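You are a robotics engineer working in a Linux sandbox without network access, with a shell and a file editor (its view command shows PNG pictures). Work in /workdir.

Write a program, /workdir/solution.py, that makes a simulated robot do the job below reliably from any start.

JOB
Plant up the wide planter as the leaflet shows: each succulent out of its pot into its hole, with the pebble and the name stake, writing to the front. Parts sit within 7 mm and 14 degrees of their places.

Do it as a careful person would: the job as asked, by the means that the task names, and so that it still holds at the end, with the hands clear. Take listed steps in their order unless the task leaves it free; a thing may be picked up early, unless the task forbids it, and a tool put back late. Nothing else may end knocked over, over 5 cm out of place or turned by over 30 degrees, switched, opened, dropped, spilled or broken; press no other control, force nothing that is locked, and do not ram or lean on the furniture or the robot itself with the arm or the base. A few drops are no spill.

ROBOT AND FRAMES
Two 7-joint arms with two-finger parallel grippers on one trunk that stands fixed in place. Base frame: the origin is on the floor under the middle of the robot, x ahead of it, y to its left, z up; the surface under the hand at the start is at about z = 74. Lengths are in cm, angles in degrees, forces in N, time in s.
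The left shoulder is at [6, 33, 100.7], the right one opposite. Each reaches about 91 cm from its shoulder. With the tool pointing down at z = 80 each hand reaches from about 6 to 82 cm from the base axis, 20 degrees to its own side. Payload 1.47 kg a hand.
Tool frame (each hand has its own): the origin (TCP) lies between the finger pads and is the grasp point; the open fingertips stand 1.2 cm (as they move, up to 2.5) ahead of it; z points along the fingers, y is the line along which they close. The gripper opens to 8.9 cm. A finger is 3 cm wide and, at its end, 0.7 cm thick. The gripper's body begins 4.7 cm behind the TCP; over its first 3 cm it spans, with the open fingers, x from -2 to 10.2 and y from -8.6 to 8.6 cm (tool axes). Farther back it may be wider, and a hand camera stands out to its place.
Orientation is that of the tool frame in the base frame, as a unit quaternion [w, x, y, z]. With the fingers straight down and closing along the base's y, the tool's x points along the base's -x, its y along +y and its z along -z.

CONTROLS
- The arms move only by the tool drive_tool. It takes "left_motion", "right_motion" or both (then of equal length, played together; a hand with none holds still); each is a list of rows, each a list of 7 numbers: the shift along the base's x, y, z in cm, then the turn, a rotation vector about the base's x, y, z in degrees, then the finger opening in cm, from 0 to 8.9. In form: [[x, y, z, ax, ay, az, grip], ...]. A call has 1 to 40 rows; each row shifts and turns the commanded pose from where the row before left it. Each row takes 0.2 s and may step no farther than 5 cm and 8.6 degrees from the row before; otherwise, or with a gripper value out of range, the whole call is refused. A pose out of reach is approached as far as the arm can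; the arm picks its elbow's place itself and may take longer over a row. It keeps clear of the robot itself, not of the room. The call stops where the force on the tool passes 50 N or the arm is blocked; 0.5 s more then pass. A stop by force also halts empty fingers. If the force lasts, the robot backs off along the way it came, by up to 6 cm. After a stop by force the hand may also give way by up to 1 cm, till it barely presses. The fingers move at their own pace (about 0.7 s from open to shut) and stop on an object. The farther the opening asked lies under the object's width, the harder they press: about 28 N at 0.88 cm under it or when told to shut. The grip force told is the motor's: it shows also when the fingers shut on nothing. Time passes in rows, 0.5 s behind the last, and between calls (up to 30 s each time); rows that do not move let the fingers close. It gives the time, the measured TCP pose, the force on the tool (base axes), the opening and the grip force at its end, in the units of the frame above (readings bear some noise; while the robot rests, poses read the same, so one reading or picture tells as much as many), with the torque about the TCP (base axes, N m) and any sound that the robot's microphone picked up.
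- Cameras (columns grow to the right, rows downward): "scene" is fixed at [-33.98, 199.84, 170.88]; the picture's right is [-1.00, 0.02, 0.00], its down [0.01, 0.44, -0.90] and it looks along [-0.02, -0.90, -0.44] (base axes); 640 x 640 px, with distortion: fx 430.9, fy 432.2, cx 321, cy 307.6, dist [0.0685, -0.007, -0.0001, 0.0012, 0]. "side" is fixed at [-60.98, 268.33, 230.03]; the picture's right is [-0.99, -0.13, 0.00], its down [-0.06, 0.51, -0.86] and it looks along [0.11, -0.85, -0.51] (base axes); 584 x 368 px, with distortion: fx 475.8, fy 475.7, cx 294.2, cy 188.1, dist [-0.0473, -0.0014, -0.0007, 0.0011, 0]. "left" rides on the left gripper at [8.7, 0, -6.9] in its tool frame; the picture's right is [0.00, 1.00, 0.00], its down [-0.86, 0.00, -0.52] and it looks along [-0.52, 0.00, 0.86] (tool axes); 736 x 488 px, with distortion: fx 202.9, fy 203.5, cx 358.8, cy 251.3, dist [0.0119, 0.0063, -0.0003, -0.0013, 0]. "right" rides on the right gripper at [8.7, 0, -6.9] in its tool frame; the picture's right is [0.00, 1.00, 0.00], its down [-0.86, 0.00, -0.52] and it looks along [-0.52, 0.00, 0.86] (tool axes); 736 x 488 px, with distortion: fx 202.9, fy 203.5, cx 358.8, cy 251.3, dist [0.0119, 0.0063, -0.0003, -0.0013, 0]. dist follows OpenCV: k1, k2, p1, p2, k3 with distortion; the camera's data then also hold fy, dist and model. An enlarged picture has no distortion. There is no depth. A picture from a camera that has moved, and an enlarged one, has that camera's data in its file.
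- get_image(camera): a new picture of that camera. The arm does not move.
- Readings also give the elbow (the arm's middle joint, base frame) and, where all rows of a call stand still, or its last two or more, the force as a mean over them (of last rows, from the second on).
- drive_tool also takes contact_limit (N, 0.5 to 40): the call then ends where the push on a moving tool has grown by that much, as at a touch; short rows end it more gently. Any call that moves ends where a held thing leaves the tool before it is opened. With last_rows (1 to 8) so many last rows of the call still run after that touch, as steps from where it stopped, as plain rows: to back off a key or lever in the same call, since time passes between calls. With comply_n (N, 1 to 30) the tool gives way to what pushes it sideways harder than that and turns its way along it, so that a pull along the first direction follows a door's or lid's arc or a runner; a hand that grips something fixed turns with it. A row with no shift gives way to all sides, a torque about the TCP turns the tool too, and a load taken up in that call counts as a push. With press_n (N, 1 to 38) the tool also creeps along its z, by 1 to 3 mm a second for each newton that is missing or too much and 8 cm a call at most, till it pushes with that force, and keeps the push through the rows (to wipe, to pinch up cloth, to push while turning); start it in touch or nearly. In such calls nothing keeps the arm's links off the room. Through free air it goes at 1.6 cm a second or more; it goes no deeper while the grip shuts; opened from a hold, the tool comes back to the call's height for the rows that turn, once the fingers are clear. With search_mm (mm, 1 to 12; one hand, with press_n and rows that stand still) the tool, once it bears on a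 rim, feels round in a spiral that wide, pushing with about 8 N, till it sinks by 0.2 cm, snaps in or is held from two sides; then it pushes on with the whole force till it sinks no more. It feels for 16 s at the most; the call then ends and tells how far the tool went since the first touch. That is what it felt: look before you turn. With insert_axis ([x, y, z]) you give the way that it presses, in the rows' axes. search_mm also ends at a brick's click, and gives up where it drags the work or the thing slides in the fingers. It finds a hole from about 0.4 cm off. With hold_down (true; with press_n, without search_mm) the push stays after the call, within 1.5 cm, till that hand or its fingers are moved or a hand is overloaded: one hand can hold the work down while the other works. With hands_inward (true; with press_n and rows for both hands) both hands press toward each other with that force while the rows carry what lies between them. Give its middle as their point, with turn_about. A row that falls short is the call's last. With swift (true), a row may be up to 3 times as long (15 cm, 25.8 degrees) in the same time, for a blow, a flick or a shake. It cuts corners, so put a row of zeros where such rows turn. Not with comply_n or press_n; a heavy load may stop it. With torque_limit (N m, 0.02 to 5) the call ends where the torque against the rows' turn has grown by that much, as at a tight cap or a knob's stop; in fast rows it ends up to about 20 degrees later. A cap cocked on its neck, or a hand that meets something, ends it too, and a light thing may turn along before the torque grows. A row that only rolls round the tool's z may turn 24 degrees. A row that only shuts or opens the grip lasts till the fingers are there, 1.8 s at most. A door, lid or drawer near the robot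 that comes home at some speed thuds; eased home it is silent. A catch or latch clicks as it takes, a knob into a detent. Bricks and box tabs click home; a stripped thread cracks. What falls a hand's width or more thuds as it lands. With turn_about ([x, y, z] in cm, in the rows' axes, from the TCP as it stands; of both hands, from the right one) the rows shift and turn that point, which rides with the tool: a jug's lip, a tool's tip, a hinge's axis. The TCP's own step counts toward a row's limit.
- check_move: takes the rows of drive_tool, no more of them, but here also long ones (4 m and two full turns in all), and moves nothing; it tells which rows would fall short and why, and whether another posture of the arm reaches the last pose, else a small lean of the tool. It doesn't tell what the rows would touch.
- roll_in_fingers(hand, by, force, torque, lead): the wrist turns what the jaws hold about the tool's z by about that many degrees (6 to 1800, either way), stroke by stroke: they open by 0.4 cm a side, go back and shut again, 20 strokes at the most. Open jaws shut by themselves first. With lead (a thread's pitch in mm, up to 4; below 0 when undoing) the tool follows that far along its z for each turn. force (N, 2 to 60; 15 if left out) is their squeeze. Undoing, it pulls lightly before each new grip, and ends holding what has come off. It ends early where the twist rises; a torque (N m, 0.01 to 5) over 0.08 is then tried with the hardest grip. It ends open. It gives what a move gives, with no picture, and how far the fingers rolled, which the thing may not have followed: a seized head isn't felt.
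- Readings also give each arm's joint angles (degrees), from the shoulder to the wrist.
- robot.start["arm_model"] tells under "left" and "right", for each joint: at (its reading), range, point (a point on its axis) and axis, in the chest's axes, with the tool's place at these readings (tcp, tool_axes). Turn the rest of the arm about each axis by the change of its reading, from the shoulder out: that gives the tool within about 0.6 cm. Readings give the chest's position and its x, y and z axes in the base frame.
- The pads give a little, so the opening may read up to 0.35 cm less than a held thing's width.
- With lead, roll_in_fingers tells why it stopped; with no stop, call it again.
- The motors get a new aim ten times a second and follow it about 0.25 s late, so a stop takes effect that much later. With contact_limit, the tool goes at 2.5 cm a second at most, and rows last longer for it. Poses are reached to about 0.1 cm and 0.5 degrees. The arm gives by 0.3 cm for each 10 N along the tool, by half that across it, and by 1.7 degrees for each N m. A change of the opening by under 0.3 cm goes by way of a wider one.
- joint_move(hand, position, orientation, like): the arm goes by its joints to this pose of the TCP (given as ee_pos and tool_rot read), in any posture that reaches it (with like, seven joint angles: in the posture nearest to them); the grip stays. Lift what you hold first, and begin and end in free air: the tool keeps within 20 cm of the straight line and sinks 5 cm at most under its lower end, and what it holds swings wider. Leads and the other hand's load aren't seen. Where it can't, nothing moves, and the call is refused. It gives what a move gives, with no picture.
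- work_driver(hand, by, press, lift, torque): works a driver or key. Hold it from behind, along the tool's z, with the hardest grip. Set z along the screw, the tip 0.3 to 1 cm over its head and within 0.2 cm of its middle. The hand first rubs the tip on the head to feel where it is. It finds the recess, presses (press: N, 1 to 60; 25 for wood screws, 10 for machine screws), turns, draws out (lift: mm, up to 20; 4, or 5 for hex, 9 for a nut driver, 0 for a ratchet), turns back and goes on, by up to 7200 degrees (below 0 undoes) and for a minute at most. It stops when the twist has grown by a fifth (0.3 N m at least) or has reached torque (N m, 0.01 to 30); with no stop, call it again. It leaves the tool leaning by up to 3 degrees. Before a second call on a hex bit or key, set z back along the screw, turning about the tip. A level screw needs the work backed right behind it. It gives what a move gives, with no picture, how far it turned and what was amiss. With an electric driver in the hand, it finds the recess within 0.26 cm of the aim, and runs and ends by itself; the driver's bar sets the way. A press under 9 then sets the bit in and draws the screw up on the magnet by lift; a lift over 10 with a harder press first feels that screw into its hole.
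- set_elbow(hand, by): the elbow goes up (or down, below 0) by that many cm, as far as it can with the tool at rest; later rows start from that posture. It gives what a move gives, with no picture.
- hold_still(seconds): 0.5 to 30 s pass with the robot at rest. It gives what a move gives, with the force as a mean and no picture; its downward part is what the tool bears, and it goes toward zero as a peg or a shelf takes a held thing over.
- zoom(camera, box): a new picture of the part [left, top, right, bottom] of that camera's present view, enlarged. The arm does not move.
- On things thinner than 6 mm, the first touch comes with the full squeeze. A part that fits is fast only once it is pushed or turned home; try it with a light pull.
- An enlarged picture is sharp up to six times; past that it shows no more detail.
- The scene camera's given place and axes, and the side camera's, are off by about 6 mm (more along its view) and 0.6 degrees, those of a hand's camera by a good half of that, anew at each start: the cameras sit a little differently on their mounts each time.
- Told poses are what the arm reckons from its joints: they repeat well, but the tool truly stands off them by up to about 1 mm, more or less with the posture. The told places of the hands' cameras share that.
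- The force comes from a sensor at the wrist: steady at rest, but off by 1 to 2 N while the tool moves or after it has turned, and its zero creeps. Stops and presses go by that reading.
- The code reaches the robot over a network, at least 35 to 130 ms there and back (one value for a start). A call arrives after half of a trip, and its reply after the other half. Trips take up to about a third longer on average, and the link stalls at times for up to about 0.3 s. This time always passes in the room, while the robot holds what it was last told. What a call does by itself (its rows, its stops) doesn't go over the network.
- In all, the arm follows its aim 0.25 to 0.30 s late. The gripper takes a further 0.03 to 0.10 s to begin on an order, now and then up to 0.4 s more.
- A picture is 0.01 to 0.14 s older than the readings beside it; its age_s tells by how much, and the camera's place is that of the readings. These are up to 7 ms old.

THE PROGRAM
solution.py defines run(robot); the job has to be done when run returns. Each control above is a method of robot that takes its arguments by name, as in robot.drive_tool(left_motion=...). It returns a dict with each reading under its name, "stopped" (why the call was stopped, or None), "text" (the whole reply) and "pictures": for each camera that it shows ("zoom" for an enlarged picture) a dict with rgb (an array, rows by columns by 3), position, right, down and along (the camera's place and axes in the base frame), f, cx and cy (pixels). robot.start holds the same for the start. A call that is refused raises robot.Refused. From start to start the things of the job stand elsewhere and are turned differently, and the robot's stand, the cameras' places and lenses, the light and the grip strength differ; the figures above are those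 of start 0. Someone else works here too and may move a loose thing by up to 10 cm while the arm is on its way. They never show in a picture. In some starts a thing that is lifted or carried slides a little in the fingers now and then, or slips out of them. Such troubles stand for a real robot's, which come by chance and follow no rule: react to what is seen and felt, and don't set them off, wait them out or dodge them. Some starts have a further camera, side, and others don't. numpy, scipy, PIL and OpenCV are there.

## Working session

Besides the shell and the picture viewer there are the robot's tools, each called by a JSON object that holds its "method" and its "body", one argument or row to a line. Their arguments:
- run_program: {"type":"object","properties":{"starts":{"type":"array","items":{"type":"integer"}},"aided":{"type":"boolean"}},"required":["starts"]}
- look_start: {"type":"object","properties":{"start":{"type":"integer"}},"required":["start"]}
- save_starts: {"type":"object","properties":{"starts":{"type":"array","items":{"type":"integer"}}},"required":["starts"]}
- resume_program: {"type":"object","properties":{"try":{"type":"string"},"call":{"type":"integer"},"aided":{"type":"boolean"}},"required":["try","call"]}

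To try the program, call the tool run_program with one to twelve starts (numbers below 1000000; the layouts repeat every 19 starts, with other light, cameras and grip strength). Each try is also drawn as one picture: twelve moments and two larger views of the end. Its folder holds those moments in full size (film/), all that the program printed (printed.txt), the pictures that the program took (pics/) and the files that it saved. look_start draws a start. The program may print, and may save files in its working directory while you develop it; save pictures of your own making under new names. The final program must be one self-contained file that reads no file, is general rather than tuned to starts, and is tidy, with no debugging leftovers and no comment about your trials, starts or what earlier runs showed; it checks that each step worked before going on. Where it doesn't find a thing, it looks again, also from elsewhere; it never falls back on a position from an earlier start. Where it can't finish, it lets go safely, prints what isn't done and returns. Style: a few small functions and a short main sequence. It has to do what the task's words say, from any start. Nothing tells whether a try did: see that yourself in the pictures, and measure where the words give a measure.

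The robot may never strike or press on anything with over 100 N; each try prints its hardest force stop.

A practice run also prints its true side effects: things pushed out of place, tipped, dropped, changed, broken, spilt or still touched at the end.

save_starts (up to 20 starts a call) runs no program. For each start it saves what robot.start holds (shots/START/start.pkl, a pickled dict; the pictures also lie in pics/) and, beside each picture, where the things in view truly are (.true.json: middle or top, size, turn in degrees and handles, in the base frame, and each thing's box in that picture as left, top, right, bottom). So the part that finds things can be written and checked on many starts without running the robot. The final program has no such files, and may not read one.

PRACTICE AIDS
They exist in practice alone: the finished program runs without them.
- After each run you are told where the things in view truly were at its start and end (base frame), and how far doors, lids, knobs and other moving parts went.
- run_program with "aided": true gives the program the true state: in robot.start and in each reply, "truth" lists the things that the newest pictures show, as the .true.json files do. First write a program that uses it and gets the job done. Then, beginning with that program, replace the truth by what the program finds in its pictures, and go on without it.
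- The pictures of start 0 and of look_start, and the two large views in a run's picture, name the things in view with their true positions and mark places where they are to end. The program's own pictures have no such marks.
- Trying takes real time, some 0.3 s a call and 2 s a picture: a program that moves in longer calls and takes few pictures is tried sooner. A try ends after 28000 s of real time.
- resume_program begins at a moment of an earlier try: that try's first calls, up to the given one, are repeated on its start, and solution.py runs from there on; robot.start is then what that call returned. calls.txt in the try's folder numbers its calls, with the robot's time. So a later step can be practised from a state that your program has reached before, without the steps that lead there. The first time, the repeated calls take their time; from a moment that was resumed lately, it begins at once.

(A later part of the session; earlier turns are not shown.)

```bash
cd /workdir; cat w/src/c_view.py w/src/d_parts.py
```

```text
# ---------------------------------------------------------------- pictures

# Ranges of hue, saturation and brightness, once the picture is scaled so that the bench has the colour WOOD.
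WOOD = np.array([1, 0.78, 0.52])
COLOURS = {
    "wood": [(26, 40), (0.33, 0.72), (0.42, 9)],
    "red": [(-2, 19), (0.45, 1), (0.15, 9)],
    "dark": [(0, 50), (0, 1), (0, 0.38)],
    "pale": [(-90, 270), (0, 0.32), (0.6, 9)],
    "faded": [(-90, 270), (0, 0.42), (0.4, 9)],
    "white": [(41, 130), (0, 0.25), (0.33, 9)],
    "copper": [(18, 32), (0.69, 1), (0.3, 9)],
    "golden": [(39, 60), (0.6, 1), (0.2, 9)],
    "green": [(68, 130), (0.35, 1), (0.1, 9)],
    "blue": [(160, 230), (0.13, 1), (0.12, 9)],
    "purple": [(-85, -14), (0.24, 1), (0.1, 9)],
    "pink": [(-13, 8), (0.25, 0.6), (0.17, 9)],
    "any": [(-90, 270), (0, 1), (0, 99)],
}


def camera_pose(picture):
    axes = Rotation.from_matrix(np.array([picture["right"], picture["down"], picture["along"]]).T)
    return pose(picture["position"], axes.as_rotvec(degrees=True))


class View:
    """One picture of a hand's camera, with both hands masked out."""

    def __init__(self, picture, arm):
        self.arm, self.told, self.rgb = arm, camera_pose(picture), picture["rgb"]
        self.f, self.centre = picture["f"], np.array([picture["cx"], picture["cy"]])
        self.size = np.array(self.rgb.shape[1::-1])
        self.sums = {}
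        self.relative_to(np.eye(4))
        self.clear = np.pad(np.ones(self.size[::-1] - 2, np.uint8), 1)
        for hand in (arm, arm.other):
            for low, high in hand_boxes(hand.opening):
                self.hide(carry(hand.tool, block(low - 0.1, high + 0.1)))

    def hide(self, corners):
        """Leaves a convex body's outline out of all that follows."""
        if carry(self.inverse, corners)[:, 2].min() > 0.5:
            cv2.fillConvexPoly(self.clear, cv2.convexHull(self.project(corners).astype(np.int32)), 0)

    def relative_to(self, frame):
        """Sets the frame in which points are given."""
        self.camera = np.linalg.inv(frame) @ self.told @ self.arm.mount_error
        self.inverse, self.eye = np.linalg.inv(self.camera), self.camera[:3, 3]
        return self

    def project(self, points):
        sight = carry(self.inverse, points)
        return self.centre + self.f * sight[..., :2] / np.maximum(sight[..., 2:], 0.5)

    def on_level(self, pixels, z):
        rays = np.c_[(pixels - self.centre) / self.f, np.ones(len(pixels))] @ self.camera[:3, :3].T
        return self.eye + rays * (z - self.eye[2]) / rays[:, 2:]

    def sample(self, image, points):
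        pixels = np.clip(self.project(points).round(), 0, self.size - 1).astype(int)
        return image[pixels[..., 1], pixels[..., 0]]

    def hsv(self):
        balanced = cv2.GaussianBlur(self.rgb * self.arm.gains, (0, 0), 0.8).astype(np.float32)
        hue, saturation, value = cv2.split(cv2.cvtColor(balanced, cv2.COLOR_RGB2HSV))
        wood = value[(abs(hue - 34) < 4) & (abs(saturation - 0.5) < 0.13) & (value > np.percentile(value, 95) / 2.5)]
        return cv2.merge([(hue + 90) % 360 - 90, saturation, value / np.median(wood if len(wood) > 500 else value)])

    def mask(self, colour):
        low, high = zip(*COLOURS[colour])
        return cv2.inRange(self.hsv, low, high) & self.clear

    def gather(self, likes, corners):
        """Adds up the weights of the colours within a convex solid's outline; a pixel counts for its first match."""
        key = tuple(likes.items())
        if key not in self.sums:
            self.sums[key] = np.select([self.mask(colour) > 0 for colour in likes], list(likes.values())).cumsum(1, np.float32)
        x, y = cv2.convexHull(self.project(corners).astype(np.float32))[:, 0].T
        rows = np.arange(max(int(y.min()) + 1, 0), min(int(y.max()) + 1, self.size[1]))
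        rise = np.roll(y, -1) - y + 1e-9
        cuts = x + (rows[:, None] - y) * ((np.roll(x, -1) - x) / rise)
        ends = np.array([cuts[:, rise < 0].max(1, initial=0), cuts[:, rise > 0].min(1)])
        left, right = self.sums[key][rows, ends.clip(0, self.size[0] - 1).astype(int)]
        return float((right - left).sum())


def votes(views, colour, points):
    """The share of the views that show each point in the colour."""
    shown = sum(view.sample(view.mask(colour), points) for view in views)
    return shown / (sum(view.sample(view.clear, points) for view in views) + 0.5)


def agreement(solids, frame, views, near):
    """How well solids at a pose explain the views: about the matching area, in square cm at the place near."""
    return np.mean([sum(view.gather(likes, carry(frame, corners)) for corners, likes in solids)
                    * (distance(view.eye, near) / view.f) ** 2 for view in views])


def refine(solids, frame, views, steps):
    """The best pose nearby; steps are the first shifts and turns to try, 0 for those that stay fixed."""
    moves = np.diag(steps)[np.nonzero(steps)]

    def moved(amounts):
        shift, turn = np.split(amounts @ moves, 2)
        return pose(frame[:3, 3] + shift, turn) @ pose(-frame[:3, 3]) @ frame

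    best = np.zeros(len(moves))
    for size in (1, -0.4):
        simplex = best + size * np.eye(len(moves) + 1, len(moves), -1)
        best = minimize(lambda amounts: -agreement(solids, moved(amounts), views, frame[:3, 3]), best,
                        method="Nelder-Mead", options=dict(initial_simplex=simplex, xatol=0.03, fatol=0.02)).x
    return moved(best)


def specks(view, middle):
    """The pixels of the white grains on the soil."""
    grey = view.rgb.mean(2).astype(np.float32)
    spots = cv2.GaussianBlur(grey, (0, 0), 0.9) - cv2.GaussianBlur(grey, (0, 0), 2.7)
    y, x = np.array(np.nonzero(((spots == ndimage.maximum_filter(spots, 7)) & (spots > 12))[1:-1, 1:-1])) + 1
    before, after = np.c_[spots[y, x - 1], spots[y - 1, x]], np.c_[spots[y, x + 1], spots[y + 1, x]]
    pixels = np.c_[x, y] + (before - after) / (before + after - 2 * spots[y, x, None] - 1e-6) / 2
    return pixels[distance(view.on_level(pixels, middle[2]), middle) < 11.3]


def pair_up(a, b):
    """Which points of two slightly shifted patterns belong together."""
    shifts = (b[None] - a[:, None]).reshape(-1, 3)
    shifts = np.r_[shifts[distance(shifts, 0) < 2], [np.zeros(3)]]
    votes = cKDTree(shifts).query_ball_point(shifts, 0.12, return_length=True)
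    gap, nearest = cKDTree(b).query(a + shifts[votes.argmax()])
    return np.flatnonzero(gap < 0.2), nearest[gap < 0.2]


def calibrate(arms, views, middle):
    """Finds how the cameras sit on their mounts: all views must agree on where the soil's grains lie."""
    pixels = [specks(view, middle) for view in views]

    def grains(errors):
        for arm, error in zip(arms, errors.reshape(-1, 6)):
            arm.mount_error = pose(error[:3], error[3:])
        for view in views:
            view.relative_to(np.eye(4))
        return [view.on_level(seen, middle[2]) for view, seen in zip(views, pixels)]

    def misfit(errors):
        points = grains(errors)
        return np.concatenate([points[i][a] - points[j][b] for i, j, a, b in pairs])[:, :2].ravel()

    errors = np.zeros(6 * len(arms))
    for _ in range(4):
        points = grains(errors)
        pairs = [(i, j, *pair_up(points[i], points[j])) for i, j in itertools.combinations(range(len(views)), 2)]
        errors = least_squares(lambda e: np.r_[misfit(e) / 0.1, e / 0.2], errors, loss="soft_l1").x
    left_over = misfit(errors)
    if len(left_over) < 60 * len(pairs) or np.median(abs(left_over)) > 0.12:
        raise Trouble("the views of the soil do not agree")


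# ---------------------------------------------------------------- the kit

SOIL, RIM, RIM_INSIDE, RIM_OUTSIDE = 6.6, 7.9, 12.7, 13.1
ROOT_DEPTH = 6.8
SLIDE, UPRIGHT, FREE = [0.4, 0.4, 0.4, 0, 0, 0], [0.5, 0.5, 0.5, 0, 0, 20], [0.5, 0.5, 0.5, 8, 8, 15]


def chamfered(*levels):
    """A tapering square body from the half width, corner cut and height above the root's foot at each level."""
    outlines = [[[half, half - cut, z - ROOT_DEPTH], [half, cut - half, z - ROOT_DEPTH]] for half, cut, z in levels]
    return np.vstack([carry(spin(Z, yaw), np.vstack(outlines)) for yaw in (0, 90, 180, 270)])


def grasps(yaws, tilts=range(-90, 91, 10), levels=(0,)):
    """Tool poses round points on a part's axis, at the yaws and tilted about the line along which the fingers close."""
    return np.array([pose(level * Z, yaw * Z) @ DOWN @ spin(Y, tilt) @ pose(-0.8 * Z)
                     for yaw, tilt, level in itertools.product(yaws, tilts, levels)])


def attitudes(step, period):
    """Orientations from upright to lying, about a step apart."""
    leans = [lean for tilt in range(0, 100, step) for lean in ring(tilt, 0, 1 + int(360 * heading(tilt)[1] / step))]
    return [pose(turn=lean) @ spin(Z, yaw) for lean in leans for yaw in wrap(np.arange(0, period, 30), period)]


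# A solid is a convex body's corners, with weights for the colours that are expected and not expected on it.
MOUTH = [(ring(RIM_INSIDE, z, 60), {"red": -1, "pale": -1}) for z in (RIM, SOIL)]
FRONT_MARK = (block([-RIM_OUTSIDE, -2, RIM - 0.5], [-RIM_INSIDE, 2, RIM]), {"pale": 0.3, "red": -0.3})
ROOT_BALL = chamfered((1.6, 0.4, 0), (1.82, 0.45, 0.3), (2.11, 0.42, 4.5), (1.6, 0.5, 5))
POT = chamfered((2.1, 0.3, 1), (2.55, 0.3, 5.5))
PALE = {"pale": 1, "wood": -1, "dark": -0.5, "red": -0.5}


class Part:
    """A part of the kit. Its first solid is its head, by which it is gripped.

    Its frame has its origin in the head, foot above its lower end, and z up when it is in place.
    """

    turns, probes, slack, grip_depth = [0], [0], 0.6, 1.8

    def __init__(self, name, x, y, solids):
        self.name = name
        self.seat = pose([x, y, SOIL - self.sinks + self.foot])
        self.solids = self.solids_held = self.solids_seated = solids
        self.frame = None
        self.done = False

    def corners(self, frame):
        return carry(frame, np.vstack([corners for corners, _ in self.solids]))

    def pixels(self, corners, views):
        """How many pixels within a body's outline have the part's colour, and how many there are."""
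        return np.array([sum(view.gather({colour: 1}, corners) for view in views) for colour in (self.colour, "any")])

    def cover(self, frame, views):
        """The share of the part's head that shows in its colour at this pose, less that share in a band round it."""
        inside, wider = [self.pixels(carry(frame, scale * self.solids[0][0]), views) for scale in (1, 1.8)]
        band = wider - inside
        return inside[0] / (inside[1] + 50) - band[0] / (band[1] + 50)

    def likeness(self, frame, views):
        """Above 1 where the views really show the part at this pose."""
        cover = self.cover(frame, views)
        return (cover > 0.35) * cover * agreement(self.solids, frame, views, frame[:3, 3]) / self.least_area

    def fit(self, solids, views, guess):
        """The pose near the guessed place that explains the views best."""
        merit = functools.partial(agreement, solids, views=views, near=guess[:3, 3])
        frames = [guess] + sorted(guess @ self.attitudes, key=merit)[-3:]
        return max((refine(solids, frame, views, self.freedom) for frame in frames), key=merit)

    def sits_at(self, seat, views):
        """Whether the views show the part sunk into the soil at this pose."""
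        frame = refine(self.solids_seated, seat, views, SLIDE)
        counts = [self.pixels(carry(frame, corners), views) for corners, _ in self.solids_seated]
        return distance(frame[:3, 3], seat[:3, 3]) < 0.65 and all(shown > 0.35 * whole for shown, whole in counts)

    def accept(self, frame, views):
        """Takes a fitted pose as the one in which the part rests."""
        self.frame = frame


class Plant(Part):
    foot, sinks, radius, width, opening, least_area = ROOT_DEPTH, 4.4, 2.0, 4.6, 6.8, 2.0
    turns, freedom, attitudes = [0, 90, 180, 270], FREE, attitudes(22, 90)
    grasps = np.vstack([grasps(range(0, 360, 15)), grasps(turns, [*range(-130, -69, 15), *range(70, 131, 15)], [-3.6, -5.4])])

    def __init__(self, name, x, y, colour, widest, top):
        """The rosette is given by its radius and height where it is widest and at its top."""
        rosette = (np.vstack([ring(1.2, -0.75), ring(*widest), ring(*top)]),
                   {colour: 0.5, "wood": -0.3, "red": -0.3, "dark": -0.3})
        root_ball = (ROOT_BALL, {colour: -0.2, "wood": -1, "dark": 1, "red": -0.2, "pale": -0.3})
        super().__init__(name, x, y, [rosette, root_ball])
        self.colour, self.solids_seated = colour, [rosette]
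        self.potted = [rosette, (POT, {colour: -0.2, "wood": -0.5, "dark": 0.9, "red": 0.9})]

    def accept(self, frame, views):
        """A plant that stands higher than the bench may be in its pot, and the fingers must stay above that."""
        point = refine(self.solids[:1], pose(frame[:3, 3]), views, SLIDE)[:3, 3]
        too_low = np.clip(BENCH - carry(frame, ROOT_BALL)[:, 2].min(), 0, 0.3)
        self.frame, self.grip_depth = raised(frame, too_low), Part.grip_depth
        if point[2] - self.foot > BENCH + 0.5:
            fits = [(0.8 * agreement(self.solids, frame, views, point), frame)]
            for solids, yaw in (self.potted, 0), (self.solids, 0), (self.solids, 45):
                upright = refine(solids, pose(point, yaw * Z), views, UPRIGHT)
                fits.append((agreement(solids, upright, views, point), upright))
            self.frame, self.grip_depth = max(fits, key=lambda fit: fit[0])[1], 1.05


class Stake(Part):
    foot, sinks, radius, width, opening, least_area = 8.45, 3.0, 1.0, 4.4, 6.0, 3.5
    probes, slack = [0, 0.13, -0.13, 0.26, -0.26], 1.3
    colour, freedom, attitudes, grasps = "pale", FREE, attitudes(15, 180), grasps([0, 180])

    def __init__(self, name, x, y):
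        plate, neck = block([-0.15, -2.2, -1.15], [0.15, 2.2, 1.15]), block([-0.15, -0.6, -5.2], [0.15, 0.6, -1.15])
        stem = np.vstack([neck, neck - 2.2 * Z, block([-0.15, -0.3, -self.foot], [0.15, 0.3, -8])])
        super().__init__(name, x, y, [(plate, PALE), (stem, PALE)])
        self.solids_seated = [(plate, PALE), (neck, PALE)]
        self.solids_held = [(corners, {"faded": 1, "any": -1}) for corners in (plate, stem)]

    def writing(self, frame, views):
        """Above 0 where the writing is on the frame's front, below 0 where it is on the back."""
        plate = carry(frame, block([0, -1.6, -0.6], [0, 1.6, 0.6], 0.06))
        facing = np.array([unit(frame[:3, 3] - view.eye) @ frame[:3, 0] for view in views])
        ink = np.array([np.log1p(view.sample(view.rgb, plate)[:, 0].astype(float)).std() for view in views])
        return facing ** 3 @ (np.minimum(ink, 0.2) - 0.1)

    def sits_at(self, seat, views):
        return super().sits_at(seat, views) and self.writing(seat, views) > 0

    def accept(self, frame, views):
        self.frame = frame if self.writing(frame, views) > 0 else frame @ spin(Z, 180)


class Pebble(Part):
    foot, sinks, radius, width, opening, least_area = 1.1, 0.5, 1.0, 2.4, 3.8, 1.9
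    colour, freedom, attitudes, grasps = "pale", SLIDE, [np.eye(4)], grasps(range(0, 360, 15), [0])

    def __init__(self, name, x, y):
        body = np.vstack([ring(1.2 * np.cos(a), 1.1 * np.sin(a)) for a in np.linspace(-1.3, 1.3, 7)])
        super().__init__(name, x, y, [(body, PALE)])


def leaflet():
    """The parts in the order of the leaflet's steps, with their places: x to the planter's back, y to its left."""
    return [Plant("purple aeonium", 6.6, -3.6, "purple", (2.55, -0.35), (1.45, 1.3)),
            Plant("blue chalk senecio", 6.6, 3.6, "blue", (2.1, 0.4), (1.8, 1.5)),
            Plant("white ghost plant", 0, -7.3, "white", (2.35, -0.15), (1.35, 1.2)),
            Plant("dwarf aloe", 0, 0, "green", (1.8, 0.2), (1.45, 1.65)),
            Plant("golden sedum", 0, 7.3, "golden", (2.25, -0.15), (1.35, 1.3)),
            Stake("name stake", 10.7, 0),
            Pebble("river pebble", -10.6, 0),
            Plant("coppertone sedum", -6.6, -3.6, "copper", (2.2, -0.1), (1.3, 1.3)),
            Plant("pink echeveria", -6.6, 3.6, "pink", (2.5, -0.25), (1.15, 1.45))]
```

```bash
cd /workdir; cat w/src/e_scene.py
```

```text
# ---------------------------------------------------------------- finding things

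CELL = 0.5
SPACE = grid(np.arange(20, 100, CELL), np.arange(-80, 80, CELL), BENCH + np.arange(0, 15, 1.0))
GROUND = SPACE[:, :, 0]
CLOSE_LOOKS = [[-15, 0, 22], [5, 16, 22], [0, 0, 26], [5, -16, 22]]


def cells(points):
    """The row and column of the ground's cell under each point."""
    return np.clip(((points - GROUND[0, 0])[..., :2] / CELL).round(), 0, np.array(GROUND.shape[:2]) - 1).astype(np.int32)


def footprint(corners, margin):
    """The cells under a convex body and within the margin of it."""
    outline = cv2.convexHull(cells(corners[:, None] + ring(margin, 0)).reshape(-1, 2)[:, ::-1].copy())
    return cv2.fillConvexPoly(np.zeros(GROUND.shape[:2], np.uint8), outline, 1) > 0


class Scene:
    """What is known of the bench and the things on it."""

    def __init__(self, robot):
        self.arms = left, right = Arm(robot, "left"), Arm(robot, "right")
        left.other, right.other = right, left
        self.parts = leaflet()
        self.planter, self.on_bench, self.overview, self.surveys, self.known = None, None, [], 0, False
        self.filled = np.ones(SPACE.shape[:3], bool)

    def arm_near(self, point):
        """The arm that is nearer to a point, favouring the one that is already out."""
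        return min(self.arms, key=lambda arm: distance(arm.shoulder, point) + 9 * arm.is_at(arm.home))

    def survey(self):
        """Pictures the whole bench, each time from other places, and finds its colour and its ends."""
        self.overview = []
        for arm in self.arms:
            middle = np.array([arm.shoulder[0] + 57, 0.8 * arm.shoulder[1], BENCH])
            offsets = carry(pose(-9 * X, 50 * self.surveys * Z), ring(-16, 36, 3)) * [1, arm.side, 1]
            views = [arm.look(middle, offset, 60) for offset in offsets]
            front = middle + block([-29, -20, 0], [-15, 20, 0], 1)
            colours = np.vstack([view.sample(view.rgb, front)[view.sample(view.clear, front) > 0] for view in views]) + 2.0
            arm.gains = WOOD / np.median(colours / colours[:, 1:2], axis=0)
            self.overview += views
        self.surveys += 1
        patches, count = ndimage.label(ndimage.binary_erosion(votes(self.overview, "wood", GROUND) > 0.3, iterations=3))
        if count == 0:
            raise Trouble("the bench is not to be seen")
        wood = GROUND[patches == 1 + np.bincount(patches.ravel())[1:].argmax()]
        self.on_bench = ((GROUND >= wood.min(0)) & (GROUND <= wood.max(0))).all(2)
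        for arm in self.arms:
            arm.bench_end = arm.side * max((arm.side * wood[:, 1]).max(), arm.side * arm.bench_end)
        self.carve(self.overview)

    def carve(self, views):
        """Space counts as filled unless some view shows bare wood through it."""
        seen = sum(view.sample(view.clear, SPACE) for view in views) >= 3
        self.filled = (self.filled | seen) & (votes(views, "wood", SPACE) == 0)

    def find_planter(self):
        """Finds the planter's red rim in the overview, then its exact place and its front mark from close by."""
        red, wood = [votes(self.overview, colour, GROUND + RIM * Z) for colour in ("red", "wood")]
        radius = distance(grid(*2 * [np.arange(-14, 14.1, CELL)]), 0)
        rim, inside = abs(radius - RIM_INSIDE - 0.3) < 0.5, radius < RIM_INSIDE - 1.5
        match = cv2.filter2D(red, -1, rim / rim.sum()) - cv2.filter2D(red + wood, -1, inside / inside.sum())
        if match.max() < 0.2:
            raise Trouble("the planter is not to be seen")
        middle = GROUND.reshape(-1, 3)[match.argmax()]
        for arm in self.arms:
            arm.back = middle[0] + RIM_OUTSIDE + 7
        views = [arm.look(middle + SOIL * Z, offset, 16) for arm in self.arms[::-1] for offset in CLOSE_LOOKS]
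        if self.planter is None:
            calibrate(self.arms, views, middle + SOIL * Z)
            self.carve(views + [view.relative_to(np.eye(4)) for view in self.overview])
        centred = refine(MOUTH, pose(middle), views, [0.4, 0.4, 0, 0, 0, 0])
        rim = carry(centred, ring((RIM_INSIDE + RIM_OUTSIDE) / 2, RIM - 0.1, 360))
        mark = ndimage.uniform_filter1d(votes(views, "pale", rim) - votes(views, "red", rim), 17, mode="wrap")
        frame = centred @ spin(Z, 180 + mark.argmax())
        self.planter = refine(MOUTH + [FRONT_MARK], frame, views, [0.4, 0.4, 0, 0, 0, 3])
        self.known = True
        self.check_planter(views)

    def in_planter(self, points, radius=RIM_INSIDE):
        return distance(points[..., :2], self.planter[:2, 3]) < radius

    def patches(self, part, views, area):
        """The places within an area where the views agree on a patch of the part's colour and size, best first."""
        share = votes(views, part.colour, SPACE).astype(np.float32) ** 2
        inner, outer = [cv2.GaussianBlur(share, (0, 0), k * part.radius / CELL) for k in (0.5, 2.5)]
        likely = (distance(SPACE, self.planter[:3, 3]) < 54) & (SPACE[..., 2] < BENCH + 11)
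        strength = (inner - 2 * outer) * (area & self.on_bench)[..., None] * np.where(likely, 1, 0.4)
        peaks = (strength == ndimage.maximum_filter(strength, (9, 9, 7))) & (strength > max(0.25 * strength.max(), 0.02))
        places = SPACE[peaks][np.argsort(-strength[peaks])]
        taken = footprint(carry(self.planter, FRONT_MARK[0]), 0.7)
        for other in self.parts:
            if other.done:
                taken |= footprint(other.corners(self.planter @ other.seat), 1)
        return places[~taken[tuple(cells(places).T)]]

    def check_planter(self, views):
        """Makes sure that the red rim still shows where the planter was found."""
        rim = carry(self.planter, ring(RIM_INSIDE + 0.2, RIM - 0.3, 120))
        if votes(views, "red", rim).sum() < 0.33 * votes(views, "any", rim).sum():
            self.known = False
            raise Trouble("the planter has moved")

    def find_near(self, part, point):
        """Looks closely round a point; tells whether the part is there, be it loose or in its place."""
        arm, views = self.arm_near(point), []
        for offset in CLOSE_LOOKS:
            views.append(arm.look(point, offset, 13))
            part.done = len(views) > 1 and self.in_planter(point) and part.sits_at(self.planter @ part.seat, views)
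            if part.done:
                return True
        self.carve(views)
        places = self.patches(part, views, distance(GROUND[..., :2], point[:2]) < 9)[:3]
        if len(places) and not self.in_planter(places[0]):
            for view in views:
                view.hide(carry(self.planter, ring(RIM_INSIDE, RIM, 60)))
        frames = [part.fit(part.solids, views, pose(place)) for place in places]
        frame = max(frames, key=lambda frame: part.likeness(frame, views), default=None)
        if frame is None or part.likeness(frame, views) < 1:
            return False
        part.accept(frame, views)
        return True

    def find(self, part):
        """Finds a part where it was last seen or else anywhere on the bench."""
        if part.frame is not None and self.find_near(part, part.frame[:3, 3]):
            return
        for attempt in range(3):
            if attempt or part.frame is not None:
                self.survey()
            if any(self.find_near(part, place) for place in self.patches(part, self.overview, True)[:3 + attempt]):
                return
        raise Trouble("it is nowhere to be seen")

    def review(self):
        """Pictures the whole planter and notes which parts are in their places."""
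        views = [arm.look(self.planter[:3, 3] + RIM * Z, offset, 16) for arm in self.arms for offset in CLOSE_LOOKS[::2]]
        self.check_planter(views)
        for part in self.parts:
            part.done = part.sits_at(self.planter @ part.seat, views)

    def heights(self, part):
        """How high each cell of the bench is built up by anything but the part."""
        heights = np.where(self.filled, SPACE[..., 2], BENCH)[..., :11].max(2)
        heights = ndimage.grey_opening(heights, 2)
        heights[footprint(part.corners(part.frame), 1) | ~self.on_bench] = BENCH
        heights[self.in_planter(GROUND, RIM_OUTSIDE)] = BENCH + RIM
        heights[self.in_planter(GROUND)] = BENCH + SOIL
        for other in self.parts:
            if other.done:
                corners = other.corners(self.planter @ other.seat)
                heights[footprint(corners, 0.2)] = corners[:, 2].max() + 0.5
        return heights

    def free_spot(self, part, arm):
        """A bare place on the bench, well back from its edge, on the arm's side and within reach of the other."""
        room = ndimage.distance_transform_edt((self.heights(part) < BENCH + 1) & self.on_bench) * CELL
        from_edge = GROUND[..., 0] - GROUND[self.on_bench, 0].min()
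        merit = np.minimum(room, 10) - 0.4 * abs(from_edge - 16) - 0.1 * abs(arm.side * GROUND[..., 1] - 10)
        return GROUND.reshape(-1, 3)[(merit - np.maximum(abs(arm.side * GROUND[..., 1] - 10) - 18, 0)).argmax()]
```

```bash
cd /workdir; cat w/src/f_work.py; cat w/debug.py; cat w/plan.py; cat w/sim.py; cat w/show.sh; cat w/data.py
```

```text
# ---------------------------------------------------------------- planning

RELEASE = 0.9


def effort(arm, opening, tools, heights):
    """How bad each tool pose is for taking up or setting down: awkward, leaning or close to other things."""
    lean = angle_between(tools[:, :3, 2], -Z)
    cost = arm.strain(tools) + 0.3 * arm.strain(raised(tools, 14)) + (lean / 35) ** 2 + (tools[:, 2, 1] / 0.2) ** 2
    cost[lean > 75] = np.inf
    hand = np.vstack([block(low, high, 1.6) for low, high in hand_boxes(opening)])
    usable = np.isfinite(cost)
    points = carry(tools[usable], hand)
    under = tuple(np.moveaxis(cells(points), -1, 0))
    for width, gap, weight in (1, 0, 0.5), (3, 0, 0.15), (5, 0.3, 0.04):
        depth = ndimage.maximum_filter(heights, width)[under] + gap - points[..., 2]
        cost[usable] += weight * depth.clip(0, 1).sum(1)
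    return cost


def destinations(scene, part, arm):
    """Where a part may go next, with a penalty: its place or, to be gripped anew, standing or lying on the bench."""
    seat, spot, heights = scene.planter @ part.seat, scene.free_spot(part, arm), scene.heights(part)
    later = min(effort(hand, part.width + RELEASE, seat @ part.grasps, heights).min() for hand in scene.arms)
    places = [(seat @ spin(Z, turn), 0) for turn in part.turns]
    if not isinstance(part, Stake):
        places += [(pose(spot + part.foot * Z, yaw * Z), later + 2) for yaw in range(0, 360, 30)]
    if isinstance(part, Plant):
        places += [(pose(spot + 2.4 * Z, yaw * Z) @ spin(Y, -86) @ pose(2.5 * Z, roll * Z), later + 7)
                   for yaw in (-60, -30, 0, 30, 60) for roll in part.turns]
    return places


def best_goals(scene, part, arm, grasps):
    """For each tool pose in the part's frame, the best of the destinations and the effort that it takes."""
    goals, penalties = map(np.array, zip(*destinations(scene, part, arm)))
    heights = scene.heights(part)
    costs = np.array([effort(arm, part.width + RELEASE, goal @ grasps, heights) for goal in goals]) + penalties[:, None]
    by_the_roots = carry(grasps, [0.8 * Z])[:, 0, 2] < -2.2
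    costs[np.outer(penalties == 0, by_the_roots)] = np.inf
    return goals[costs.argmin(0)], costs.min(0)


def choose_grasp(scene, part, tried):
    """The effort, arm and tool pose of the best way to take the part up and bring it on."""
    level, bottom = part.frame[2, 3], max(part.corners(part.frame)[:, 2].min(), BENCH)
    floor = max(level - part.grip_depth, bottom + 0.3 * (level - bottom))
    tools = part.frame @ part.grasps
    lowest = tools[:, 2, 3] + fingertip(part.opening - 2) * tools[:, 2, 2] - 1.5 * abs(tools[:, 2, 0])
    tools[:, 2, 3] += np.maximum(floor - lowest, 0)
    tools = tools[floor - lowest < 2]
    options = []
    for arm in scene.arms:
        cost = effort(arm, part.opening, tools, scene.heights(part))
        for tool in tried:
            cost += 3 * (abs(tools[:, :3, 1] @ tool[:3, 1]) > 0.9) * (distance(tools[:, :3, 3], tool[:3, 3]) < 1.5)
        usable = np.isfinite(cost)
        if usable.any():
            cost[usable] += best_goals(scene, part, arm, np.linalg.inv(part.frame) @ tools[usable])[1]
        options.append((cost.min(), arm, tools[cost.argmin()]))
    cost, arm, tool = min(options, key=lambda option: option[0])
    if not np.isfinite(cost):
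        raise Trouble("it is out of reach")
    return arm, tool


# ---------------------------------------------------------------- handling

def let_go(arm):
    arm.set_grip(arm.opening + RELEASE)
    arm.move(raised(arm.tool, max(CLEAR_HEIGHT - arm.tool[2, 3], 2)), 1.5)


def pick_up(arm, part, tool):
    """Grips the part, after a last look that it still is where it was."""
    arm.other.park()
    arm.set_grip(part.opening)
    arm.travel(raised(tool, max(CLEAR_HEIGHT - tool[2, 3], 5)))
    if part.cover(part.frame, [arm.snap(part.frame[:3, 3], 9)]) < 0.2:
        raise Trouble("it has moved")
    arm.move(raised(tool, 2), contact_limit=4)
    if not arm.move(tool, 0.3, contact_limit=3) and not arm.is_at(tool, 0.8):
        raise Trouble("the fingers met something")
    arm.set_grip(0)
    if abs(arm.opening - part.width) > 1:
        let_go(arm)
        raise Trouble("the fingers did not get hold of it")


def inspect(scene, part, arm, grasp):
    """Turns the part before the other hand's camera, low over the bare bench; gives the tool's pose in its frame."""
    spot = scene.free_spot(part, arm) + (part.foot + 5) * Z
    pairs = [np.array([tool_pose(spot, yaw + turn), tool_pose(spot, yaw - turn)]) for yaw in (0, 180) for turn in (30, -30)]
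    first, second = min(pairs, key=lambda pair: arm.strain(pair).sum() + abs(arm.posture(pair)[0, 6] - arm.joints[6]) / 90)
    arm.travel(first)
    middle = spot - 4 * Z
    views = [arm.other.look(middle, [-28, -20 * arm.side, 22], 9).relative_to(arm.tool)]
    arm.swing_to(second)
    views += [hand.snap(middle, 9).relative_to(arm.tool) for hand in scene.arms]
    arm.other.park()
    frame = part.fit(part.solids_held, views, np.linalg.inv(grasp))
    if agreement(part.solids_held, frame, views, frame[:3, 3]) < 1:
        raise Trouble("it does not show in the fingers")
    return np.linalg.inv(frame)


def insert(arm, part, tool, slack):
    """Lowers the part into its hole, feeling for it nearby if it lands on the soil; tells whether it went in."""
    for shift in part.probes:
        seated = pose(shift * X) @ tool
        arm.move(raised(seated, part.sinks + 0.5), contact_limit=4)
        arm.move(raised(seated, -0.6), 0.2, contact_limit=3)
        if not arm.holds():
            raise Trouble("it left the fingers")
        if arm.tool[2, 3] - tool[2, 3] < slack:
            return True
        arm.move(raised(seated, max(part.sinks, arm.tool[2, 3] - tool[2, 3]) + 0.5), 1)
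    return False


def bring(scene, part, arm):
    """Takes a held part to its place or, if it has to be gripped anew, to the bench."""
    grasp = np.linalg.inv(part.frame) @ arm.tool
    for again in scene.in_planter(part.frame[:3, 3]), True, True, True:
        if again and not isinstance(part, Pebble):  # the fingers hide the pebble
            grasp = inspect(scene, part, arm, grasp)
        [goal], [cost] = best_goals(scene, part, arm, grasp[None])
        if not np.isfinite(cost):
            raise Trouble("it sits too askew in the fingers")
        if not scene.in_planter(goal[:3, 3]):
            arm.travel(raised(goal @ grasp, 1.5))
            arm.move(raised(goal @ grasp, -1), 0.2, contact_limit=3)
            break
        arm.travel(raised(goal @ grasp, part.sinks + 7))
        scene.check_planter([arm.snap(scene.planter[:3, 3] + RIM * Z, 30)])
        if insert(arm, part, goal @ grasp, part.slack + again * 0.25 * part.sinks):
            break
    else:
        scene.known = False
        raise Trouble("it does not go in")
    let_go(arm)
    part.frame = goal


def free_hands(scene, part):
    """Sets whatever a hand still holds down on the bench, and notes where to look for the part."""
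    for arm in scene.arms:
        if arm.holds():
            spot = tool_pose(scene.free_spot(part, arm) + 2.5 * Z, arm.coordinates(arm.tool)[6])
            arm.other.park()
            arm.travel(raised(spot, 10))
            arm.move(spot, 0.4, contact_limit=3)
        if arm.grip == 0:
            part.frame = pose([*arm.tool[:2, 3], BENCH + 5])
            let_go(arm)


def install(scene, part):
    """Works on one part until it is seen in its place."""
    tried = []
    for _ in range(10):
        try:
            free_hands(scene, part)
            if not scene.known:
                scene.survey()
                scene.find_planter()
            scene.find(part)
            if part.done:
                return
            arm, tool = choose_grasp(scene, part, tried)
            tried.append(tool)
            pick_up(arm, part, tool)
            tried.clear()
            scene.filled[footprint(part.corners(part.frame), 0.5)] &= part.grip_depth < Part.grip_depth
            bring(scene, part, arm)
        except Trouble as trouble:
            print(f"{part.name}: {trouble}")
    free_hands(scene, part)


def attempt(step, *arguments):
    try:
        step(*arguments)
    except Trouble as trouble:
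        print(trouble)


def run(robot):
    scene = Scene(robot)
    for arm in scene.arms:
        arm.swing_to(tool_pose(arm.tool[:3, 3], 180))
    for _ in range(2):
        for part in scene.parts:
            if not part.done:
                attempt(install, scene, part)
        if _ == 0:
            attempt(scene.review)
    for arm in scene.arms:
        attempt(arm.park)
    missing = [part.name for part in scene.parts if not part.done]
    print("Not done: " + ", ".join(missing) if missing else "All parts are in place.")


# ---- DEBUG
import pickle, time, sys
LOG, T = [], {}
np.set_printoptions(precision=2, suppress=True)
FH = open('dbg.txt', 'w')
def dbg(*a): print(len(LOG), *a, file=FH, flush=True)
def _err(part, F):
    t = T.get(part.name)
    if not t: return '%s tilt %.0f' % (F[:3, 3], angle_between(F[:3, 2], Z))
    return '%s err %s tilt %.0f/%d yaw %.0f' % (F[:3, 3].round(1), carry(F, [0, 0, t['size'][2] / 2 - part.foot]) - t['centre'], angle_between(F[:3, 2], Z), t['tilt'], wrap(bearing(F[:3, 0]) - t['yaw'] - 90, 360 if 'stake' in part.name else 90))
def _wrap(owner, name, after):
    f = getattr(owner, name) if owner else globals()[name]
    def g(*a, **k):
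        try: r = f(*a, **k)
        except Trouble as e: raise
        after(r, *a); return r
    if owner: setattr(owner, name, g)
    else: globals()[name] = g
def _tag():
    f = sys._getframe(); names = []
    while f: names.append(f.f_code.co_name); part = f.f_locals.get('part'); f = f.f_back; names += ['@' + part.name] if isinstance(part, Part) else []
    return next((n for n in names if n in ('survey', 'find_planter', 'find_near', 'pick_up', 'inspect', 'bring', 'install', 'review')), ''), next((n[1:] for n in names if n[0] == '@'), '')
_wrap(View, '__init__', lambda r, v, pic, arm: LOG.append(dict(tag=_tag()[0], part=_tag()[1], arm=arm.name, tool=arm.tool, opening=arm.opening, other=arm.other.tool, other_opening=arm.other.opening, T=dict(T))))
_wrap(Scene, 'survey', lambda r, s: dbg('survey ends', [a.bench_end for a in s.arms], [a.gains / a.gains[1] for a in s.arms]))
_wrap(Scene, 'find_planter', lambda r, s: dbg('planter', s.planter[:2, 3], round(bearing(s.planter[:3, 0]), 2), T.get('wide planter', {}).get('centre')))
_wrap(Part, 'cover', lambda r, p, F, vs: (LOG[-1].update(F=F, n=len(vs)), _tag()[0] == 'pick_up' and FH.write('  cover %.2f ' % r)))
_wrap(Part, 'fit', lambda r, p, s, vs, g: _tag()[0] == 'inspect' and (lambda F: (LOG[-1].update(F=F, n=2, G=r), dbg('  held %.1f' % agreement(s, r, vs, r[:3, 3]), _err(p, F))))(next(a.tool for a in SC[0].arms if a.grip == 0) @ r))
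_wrap(Scene, 'find_near', lambda r, s, p, pt: p.done or dbg(p.name[:6].upper(), _err(p, p.frame) if r else 'not at %s' % pt, p.grip_depth))
def _seat(r, p, seat, vs):
    F = refine(p.solids_seated, seat, vs, SLIDE); LOG[-1].update(F=F, n=len(vs))
    dbg('  seated', p.name[:6], r, F[:3, 3] - seat[:3, 3], np.array([np.divide(*p.pixels(carry(F, c), vs) + 1e-6) for c, _ in p.solids_seated]), T.get(p.name, {}).get('foot_top_z'))
_wrap(Part, 'sits_at', _seat)
_wrap(Stake, 'writing', lambda r, *a: dbg('  writing %.4f' % r))
_wrap(None, 'choose_grasp', lambda r, s, p, t: (LOG[-1].update(H=s.heights(p).astype(np.float16), pick=r[1]), dbg('  grasp', r[0].name, r[0].coordinates(r[1]).round(1), effort(r[0], p.opening, r[1][None], s.heights(p)))))
_wrap(None, 'pick_up', lambda r, a, p, t: dbg('  gripped', a.opening))
_wrap(None, 'inspect', lambda r, s, p, a, g: dbg('  slid', (r @ np.linalg.inv(g))[:3, 3], turn_between(g, r).round(), a.opening))
_wrap(None, 'best_goals', lambda r, s, p, a, g: len(g) == 1 and dbg('  goal', a.coordinates(r[0][0] @ g[0]).round(1), r[1]))
_wrap(None, 'insert', lambda r, a, p, t, s: dbg('  insert', r, a.tool[:3, 3] - t[:3, 3], a.force))
EL = {}
SC, TM, ST, NT, LIMIT = [], {}, [0], [0], [2600, 6]
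_print = print
def print(*a, **k):
    _print(*a, **k)
    if not k: NT[0] += 1; dbg('PRINT', *a)
_wrap(Scene, 'check_planter', lambda r, s, vs: dbg('  rim %.2f' % (lambda rim: votes(vs, 'red', rim).sum() / votes(vs, 'any', rim).sum())(carry(s.planter, ring(RIM_INSIDE + 0.2, RIM - 0.3, 120)))))
_wrap(Part, 'likeness', lambda r, *a: FH.write('  like %.1f' % r))
_wrap(Scene, '__init__', lambda r, s, robot: SC.append(s))
_run = run
def run(robot):
    T.update({t['name']: t for t in robot.start.get('truth', [])})
    class P:
        start, Refused = robot.start, robot.Refused
        def __getattr__(s, k):
            def f(**kw):
                if time.time() - t0 > LIMIT[0] or NT[0] > LIMIT[1]: raise SystemError('abort')
                t1 = time.time()
                try: r = getattr(robot, k)(**kw)
                except robot.Refused as e: dbg('REFUSED', k, str(e)[:150]); raise
                T.update({t['name']: t for t in r.get('truth', [])})
                TM.setdefault(k + ('c' if 'contact_limit' in kw else ''), []).append((time.time() - t1, r.get('time', ST[0]) - ST[0])); ST[0] = r.get('time', ST[0])
                if 'right_elbow' in r:
                    q = r['right_joint angles']; e = r['right_elbow'][1] - 9 * np.cos(np.radians(q[0] + q[2])) - 6
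                    if e < EL.get(k, [0])[0]: EL[k] = round(e, 1), len(LOG), np.round(q)
                    EL['q3'] = max(EL.get('q3', 0), abs(q[2]))
                if r['stopped'] or 'out of reach' in r['text']:
                    h = kw.get('hand') or next(iter(kw)).split('_')[0]
                    dbg('    stop', k, kw.get('contact_limit'), r.get(h + '_ee_pos'), str(r['stopped'])[28:130].replace('the force on the tool changed by as much as was asked', 'touch').split('; the comm')[0], [l[-90:] for l in r['text'].split('\n') if 'reach' in l] or '')
                return r
            return f
    t0 = time.time()
    try: _run(P())
    finally:
        dbg('real', round(time.time() - t0), 'cpu', round(time.process_time()), {k: (len(v), np.sum(v, 0).round()) for k, v in TM.items()})
        s = SC[0]; dbg('elbow', EL)
        T['_cal'] = [(a.mount_error, a.gains) for a in s.arms]; T['_planter'] = s.planter
        pickle.dump((LOG, T), open('log.pkl', 'wb'))
# offline planning on the collected layouts
from sim import *
from multiprocessing import Pool
def one(r):
    cv2.setNumThreads(1)
    L,T,arms=load(r); c=T['wide planter']['centre']; s=Scene.__new__(Scene); s.arms=arms; s.planter=pose([*c[:2],74]); s.parts=leaflet()
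    s.on_bench=(GROUND[...,0]>29)&(abs(GROUND[...,1]-c[1])<61); s.filled=np.ones(SPACE.shape[:3],bool)
    s.carve([mkview(l,arms) for l in L if l['tag'] in ('side','cal')]); out=[r[4:]+str(c[:2])]
    for p in s.parts:
        t=T.get(p.name); vs=[mkview(l,arms) for l in L if l['tag']==p.name]
        if len(vs)<3: p.done=True; continue
        s.carve(vs); places=s.patches(p,vs,distance(GROUND[...,:2],t['centre'][:2])<8)[:2]
        for v in vs: v.hide(carry(s.planter,ring(RIM_INSIDE,RIM,60)))
        p.accept(max([p.fit(p.solids,vs,pose(q)) for q in places],key=lambda F:p.likeness(F,vs)),vs)
        for a in arms: a.bench_end=a.side*max(52,a.side*c[1]+61); a.tool=a.home
        t0=time.process_time()
        try:
            a,tool=choose_grasp(s,p,[]); g=np.linalg.inv(p.frame)@tool; [G],[k]=best_goals(s,p,a,g[None]); e=effort(a,p.opening,tool[None],s.heights(p))[0]
            ln=lambda T_:angle_between(T_[:3,2],-Z)
            if e>1.2 or k>2: out.append('  %s t%d %s pick %.1f l%.0f z%.0f -> %s %.1f l%.0f (%.0fs)'%(p.name[:5],t['tilt'],a.name[0],e,ln(tool),g[2,3],'hole' if s.in_planter(G[:3,3]) else 'stand' if G[2,2]>.9 else 'lie',k,ln(G@g),time.process_time()-t0))
        except Trouble as e: out.append(f'  {p.name} {e}')
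        s.filled[footprint(p.corners(p.frame),.5)]&=p.grip_depth<1.5; p.done=True
    return '\n'.join(out)
if __name__=='__main__':
    for o in Pool(2).imap(one,sys.argv[1:] or RUNS): print(o,flush=True)
# kinematic stand-in: checks swept elbow / wrist / hand against the wall
from dev import *
from fk import fk
class Fake:
    class Refused(Exception): pass
    def __init__(s,arms): s.arms={a.name:a for a in arms}; s.worst=[]
    def reply(s,a,T):
        *xyz,w=Rotation.from_matrix(T[:3,:3]).as_quat(); n=a.name
        return {n+'_tool_rot':[w,*xyz],n+'_ee_pos':T[:3,3],n+'_opening':a.opening,n+'_force':[0,0,0],n+'_joint angles':a.posture(T)[0],'stopped':None}
    def joint_move(s,hand,position,orientation,like):
        a=s.arms[hand]; P=np.array([fk(hand,q) for q in np.linspace(a.joints,like,12)])
        s.worst.append((hand,52.5-a.elbow_room(np.linspace(a.joints,like,12)).min(),(a.side*P[:,4:7,1]).max(),P[:,7,2].min(),abs(a.joints-like).max()))
        w,*xyz=orientation
        return s.reply(a,pose(position,Rotation.from_quat([*xyz,w]).as_rotvec(degrees=True)))
    def drive_tool(s,**k):
        n=[x for x in k if x.endswith('motion')][0]; a=s.arms[n[:-7]]; T=a.tool.copy()
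        for r in k[n]: T[:3,:3]=pose(turn=r[3:6])[:3,:3]@T[:3,:3]; T[:3,3]+=r[:3]
        return s.reply(a,T)
def fake(py=8.5,px=59.5):
    arms=mkarms(5); R=Fake(arms)
    for a in arms: a.robot=R; a.read(R.reply(a,a.home)); a.bench_end=py+61*a.side; a.back=px+20; a.snap=lambda *x:None
    return arms,R
if __name__=='__main__':
  for py in (8.5,-11.5):
    for spot in ([35,0],[35,-8],[35,8],[41,0],[41,-8]):
        arms,R=fake(py); l_,r_=arms; l_.grip=0; l_.opening=4.4; l_.read(R.reply(l_,tool_pose([*spot,86],150)))
        m=np.array([*spot,82.]); o=[]
        for aside in (-20,8):
            r_.look(m,[-28,aside,22],8); e=(r_.tool@r_.mount)[:3,3]-m; o+=[round(bearing(e)),round(distance(e,0)),r_.joints.round()[[0,1,3]]]
        r_.park(); W=np.array([w[1:] for w in R.worst]); print(spot,*o,'elbow,wrist',W.max(0)[:2],'low',W.min(0)[2].round(1))
cd /workdir; cat runs/$1*/dbg.txt | grep -v "^[0-9]* *stop drive_tool 3 .*touch" | sed -e 's/  */ /g; s/\[ /[/g; s/ \]/]/g; s/np.float64//g; s/\([ [-]\)0\./\1./g' | cut -c1-190
import pickle,glob,json,cv2,numpy as np,os
RUNS=['007_start0','007_start1','008_start2','007_start4','005_start5','007_start7','007_start8','005_start9','008_start10','007_start11','007_start12','007_start13','008_start14','008_start16','008_start18']
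def pic(f):
    j=json.load(open(f[:-4]+'.json'));j={k:(np.array(v) if isinstance(v,list) else v) for k,v in j.items()};j['rgb']=cv2.imread(f)[...,::-1].copy();return j
def log(run):
    L,T=pickle.load(open(f'/workdir/runs/{run}/log.pkl','rb'))
    for l,f in zip(L,sorted(glob.glob(f'/workdir/runs/{run}/pics/*zoom.png'),key=lambda f:int(os.path.basename(f).split('_')[0]))): l['file']=f
    return L,T
def tile(ims,cols,w=None,out='/tmp/m.png'):
    if w: ims=[cv2.resize(i,(w,i.shape[0]*w//i.shape[1]),interpolation=cv2.INTER_AREA) for i in ims]
    h=max(i.shape[0] for i in ims);w=max(i.shape[1] for i in ims);M=np.zeros((-(-len(ims)//cols)*h,cols*w,3),np.uint8)
    for k,i in enumerate(ims): M[k//cols*h:k//cols*h+i.shape[0],k%cols*w:k%cols*w+i.shape[1]]=i if i.ndim==3 else i[...,None]
    cv2.imwrite(out,M[...,::-1])
```

```bash
cd /workdir; cat w/dev.py w/vi.py w/ed.py; cat shots/0/pics/*scene*.true.json | head -c 5000; ls shots shots/0 shots/0/pics
```

```text
import glob,pickle,os,time,sys
for f in sorted(glob.glob('/workdir/w/src/*.py')): exec(compile(open(f).read(),f,'exec'))
from data import *
np.set_printoptions(precision=2,suppress=True,linewidth=160)
def mkarms(s):
    class R: start=pickle.load(open(f'/workdir/shots/{s%19}/start.pkl','rb'))
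    arms=[Arm(R,'left'),Arm(R,'right')]; arms[0].other,arms[1].other=arms[::-1]; return arms
def mkview(l,arms):
    a=arms[l['arm']=='right']; a.tool=l['tool']; a.opening=l['opening']; a.other.tool=l.get('other',raised(a.other.home,100)); a.other.opening=l.get('other_opening',8.8)
    return View(pic(l['file']),a)
CAL=pickle.load(open('/workdir/w/cal.pkl','rb')) if os.path.exists('/workdir/w/cal.pkl') else {}
def load(run):
    s=int(run.split('start')[1]); L,T=log(run); arms=mkarms(s)
    if '_cal' in T:
        for a,(m,g) in zip(arms,T['_cal']): a.mount_error=m; a.gains=g
    elif s in CAL:
        for a,(m,t) in zip(arms,CAL[s]): a.mount_error=m; a.gains=np.exp([.25-t[0],0,-.40-t[1]])
    return L,T,arms
N=['white ghost plant','coppertone sedum','purple aeonium','dwarf aloe','pink echeveria','blue chalk senecio','golden sedum']
def draw(v,solids,F,im=None,col=(0,255,255)):
    im=v.rgb.copy() if im is None else im
    for c,_ in solids: cv2.polylines(im,[cv2.convexHull((v.project(carry(F,c))*16).astype(np.int32))],True,col,1,cv2.LINE_AA,4)
    return im
def crop(v,im,P,r,out=300):
    uv=v.project(np.array(P)); k=out/2/(r*v.f/carry(v.inverse,P)[2]); return cv2.warpAffine(im,np.array([[k,0,out/2-k*uv[0]],[0,k,out/2-k*uv[1]]]),(out,out))
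def classes(v,colour):
    im=np.full(v.rgb.shape,128,np.uint8)*v.clear[...,None]
    for k,c in (('wood',(200,170,90)),('red',(200,0,0)),('dark',(40,40,140)),('pale',(255,255,255)),(colour,(0,200,0))): im[v.mask(k)>0]=c
    return im
def gam(v): return (255*(v.rgb/255)**.7).astype(np.uint8)
PARTS={p.name:p for p in leaflet()}
from dev import *
# usage: vi.py run idx... (idx = LOG length at the time of the fit)
L,T,arms=load(os.path.basename(glob.glob('/workdir/runs/'+sys.argv[1]+'*')[0])); ims=[]
for i in map(int,sys.argv[2:]):
    l=L[i-1]; p=PARTS[l['part']]; F=l.get('F'); n=l.get('n',1)
    for k in L[i-n:i][-3:]:
        v=mkview(k,arms); P=l['T'][p.name]['centre'] if p.name in l['T'] else p.corners(F).mean(0)
        ims+=[crop(v,draw(v,p.solids,F,gam(v)),P,8,250),crop(v,classes(v,p.colour),P,8,250)]
    while len(ims)%6: ims.append(ims[0]*0)
tile(ims,6)
def sub(f,*pairs):
    p='/workdir/w/'+f; s=open(p).read()
    for a,b in zip(pairs[::2],pairs[1::2]):
        assert a in s,(f,a); s=s.replace(a,b)
    open(p,'w').write(s)
def cut(f,a,b,new):
    p='/workdir/w/'+f; s=open(p).read(); i=s.index(a); j=s.index(b,i) if b else len(s); open(p,'w').write(s[:i]+new+s[j:])
{"time_s": 0.0, "things": [{"name": "white ghost plant", "centre": [64.2, 24.8, 79.4], "size": [4.7, 4.5, 8.4], "yaw": -89.0, "tilt": 0, "foot_top_z": [75.2, 83.6], "box": [85, 309, 97, 318]}, {"name": "coppertone sedum", "centre": [45.3, 19.5, 78.2], "size": [4.4, 5.0, 8.4], "yaw": -105.0, "tilt": 0, "foot_top_z": [74.0, 82.4], "box": [135, 306, 148, 325]}, {"name": "purple aeonium", "centre": [45.6, 11.9, 78.2], "size": [5.1, 5.2, 8.3], "yaw": -94.0, "tilt": 0, "foot_top_z": [74.0, 82.3], "box": [140, 299, 153, 317]}, {"name": "dwarf aloe", "centre": [72.9, 19.7, 78.6], "size": [4.9, 4.3, 9.2], "yaw":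 90.0, "tilt": 0, "foot_top_z": [74.0, 83.2], "box": [70, 305, 85, 326]}, {"name": "pink echeveria", "centre": [43.6, -40.2, 76.4], "size": [5.0, 5.3, 8.3], "yaw": -83.0, "tilt": 85, "foot_top_z": [73.3, 79.4], "box": [173, 266, 189, 276]}, {"name": "blue chalk senecio", "centre": [63.9, -38.6, 79.7], "size": [4.4, 4.5, 9.0], "yaw": -90.0, "tilt": 0, "foot_top_z": [75.2, 84.2], "box": [138, 259, 147, 266]}, {"name": "golden sedum", "centre": [60.5, -46.1, 79.1], "size": [4.6, 4.5, 8.4], "yaw": 161.0, "tilt": 0, "foot_top_z": [74.9, 83.3], "box": [149, 256, 159, 269]}, {"name": "name stake", "centre": [55.2, -44.5, 79.7], "size": [4.4, 0.3, 9.6], "yaw": -90.0, "tilt": 3, "foot_top_z": [74.9, 84.5], "box": [159, 254, 163, 267]}, {"name": "river pebble", "centre": [55.0, -38.0, 76.0], "size": [2.4, 2.4, 2.2], "yaw": -90.0, "tilt": 0, "foot_top_z": [74.9, 77.1]}, {"name": "golden sedum nursery pot", "centre": [55.0, -29.5, 77.8], "size": [5.1, 5.1, 5.8], "yaw": -90.0, "tilt": 0, "foot_top_z": [74.9, 80.7], "box": [148, 269, 160, 279]}, {"name": "blue chalk senecio nursery pot", "centre": [64.0, -38.5, 77.8], "size": [5.1, 5.1, 5.8], "yaw": -90.0, "tilt": 0, "foot_top_z": [74.9, 80.7], "box": [137, 263, 149, 274]}, {"name": "three-pot board", "centre": [59.5, -36.5, 75.7], "size": [23.0, 18.0, 3.5], "yaw": -90.0, "tilt": 0, "foot_top_z": [74.0, 77.5], "box": [144, 265, 173, 285]}, {"name": "pink echeveria nursery pot", "centre": [64.0, -29.5, 77.8], "size": [5.1, 5.1, 5.8], "yaw": -90.0, "tilt": 0, "foot_top_z": [74.9, 80.7], "box": [131, 269, 144, 276]}, {"name": "dwarf aloe nursery pot", "centre": [55.4, 15.5, 77.8], "size": [5.1, 5.1, 5.8], "yaw": -89.0, "tilt": 0, "foot_top_z": [74.9, 80.7], "box": [113, 304, 128, 317]}, {"name": "wide planter", "centre": [59.5, -6.5, 77.9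], "size": [26.2, 26.2, 7.9], "yaw": -90.0, "tilt": 0, "foot_top_z": [74.0, 81.9], "box": [100, 275, 158, 308]}, {"name": "purple aeonium nursery pot", "centre": [55.3, 24.5, 77.8], "size": [5.1, 5.1, 5.8], "yaw": -89.0, "tilt": 0, "foot_top_z": [74.9, 80.7], "box": [105, 312, 121, 326]}]}shots:
0
1
10
11
12
13
14
15
16
17
18
19
2
24
3
32
38
4
43
5
51
6
62
7
8
9

shots/0:
pics
start.pkl

shots/0/pics:
000_left.json
000_left.png
000_left.true.json
000_right.json
000_right.png
000_right.true.json
000_scene.json
000_scene.png
000_scene.true.json
000_side.json
000_side.png
000_side.true.json
```

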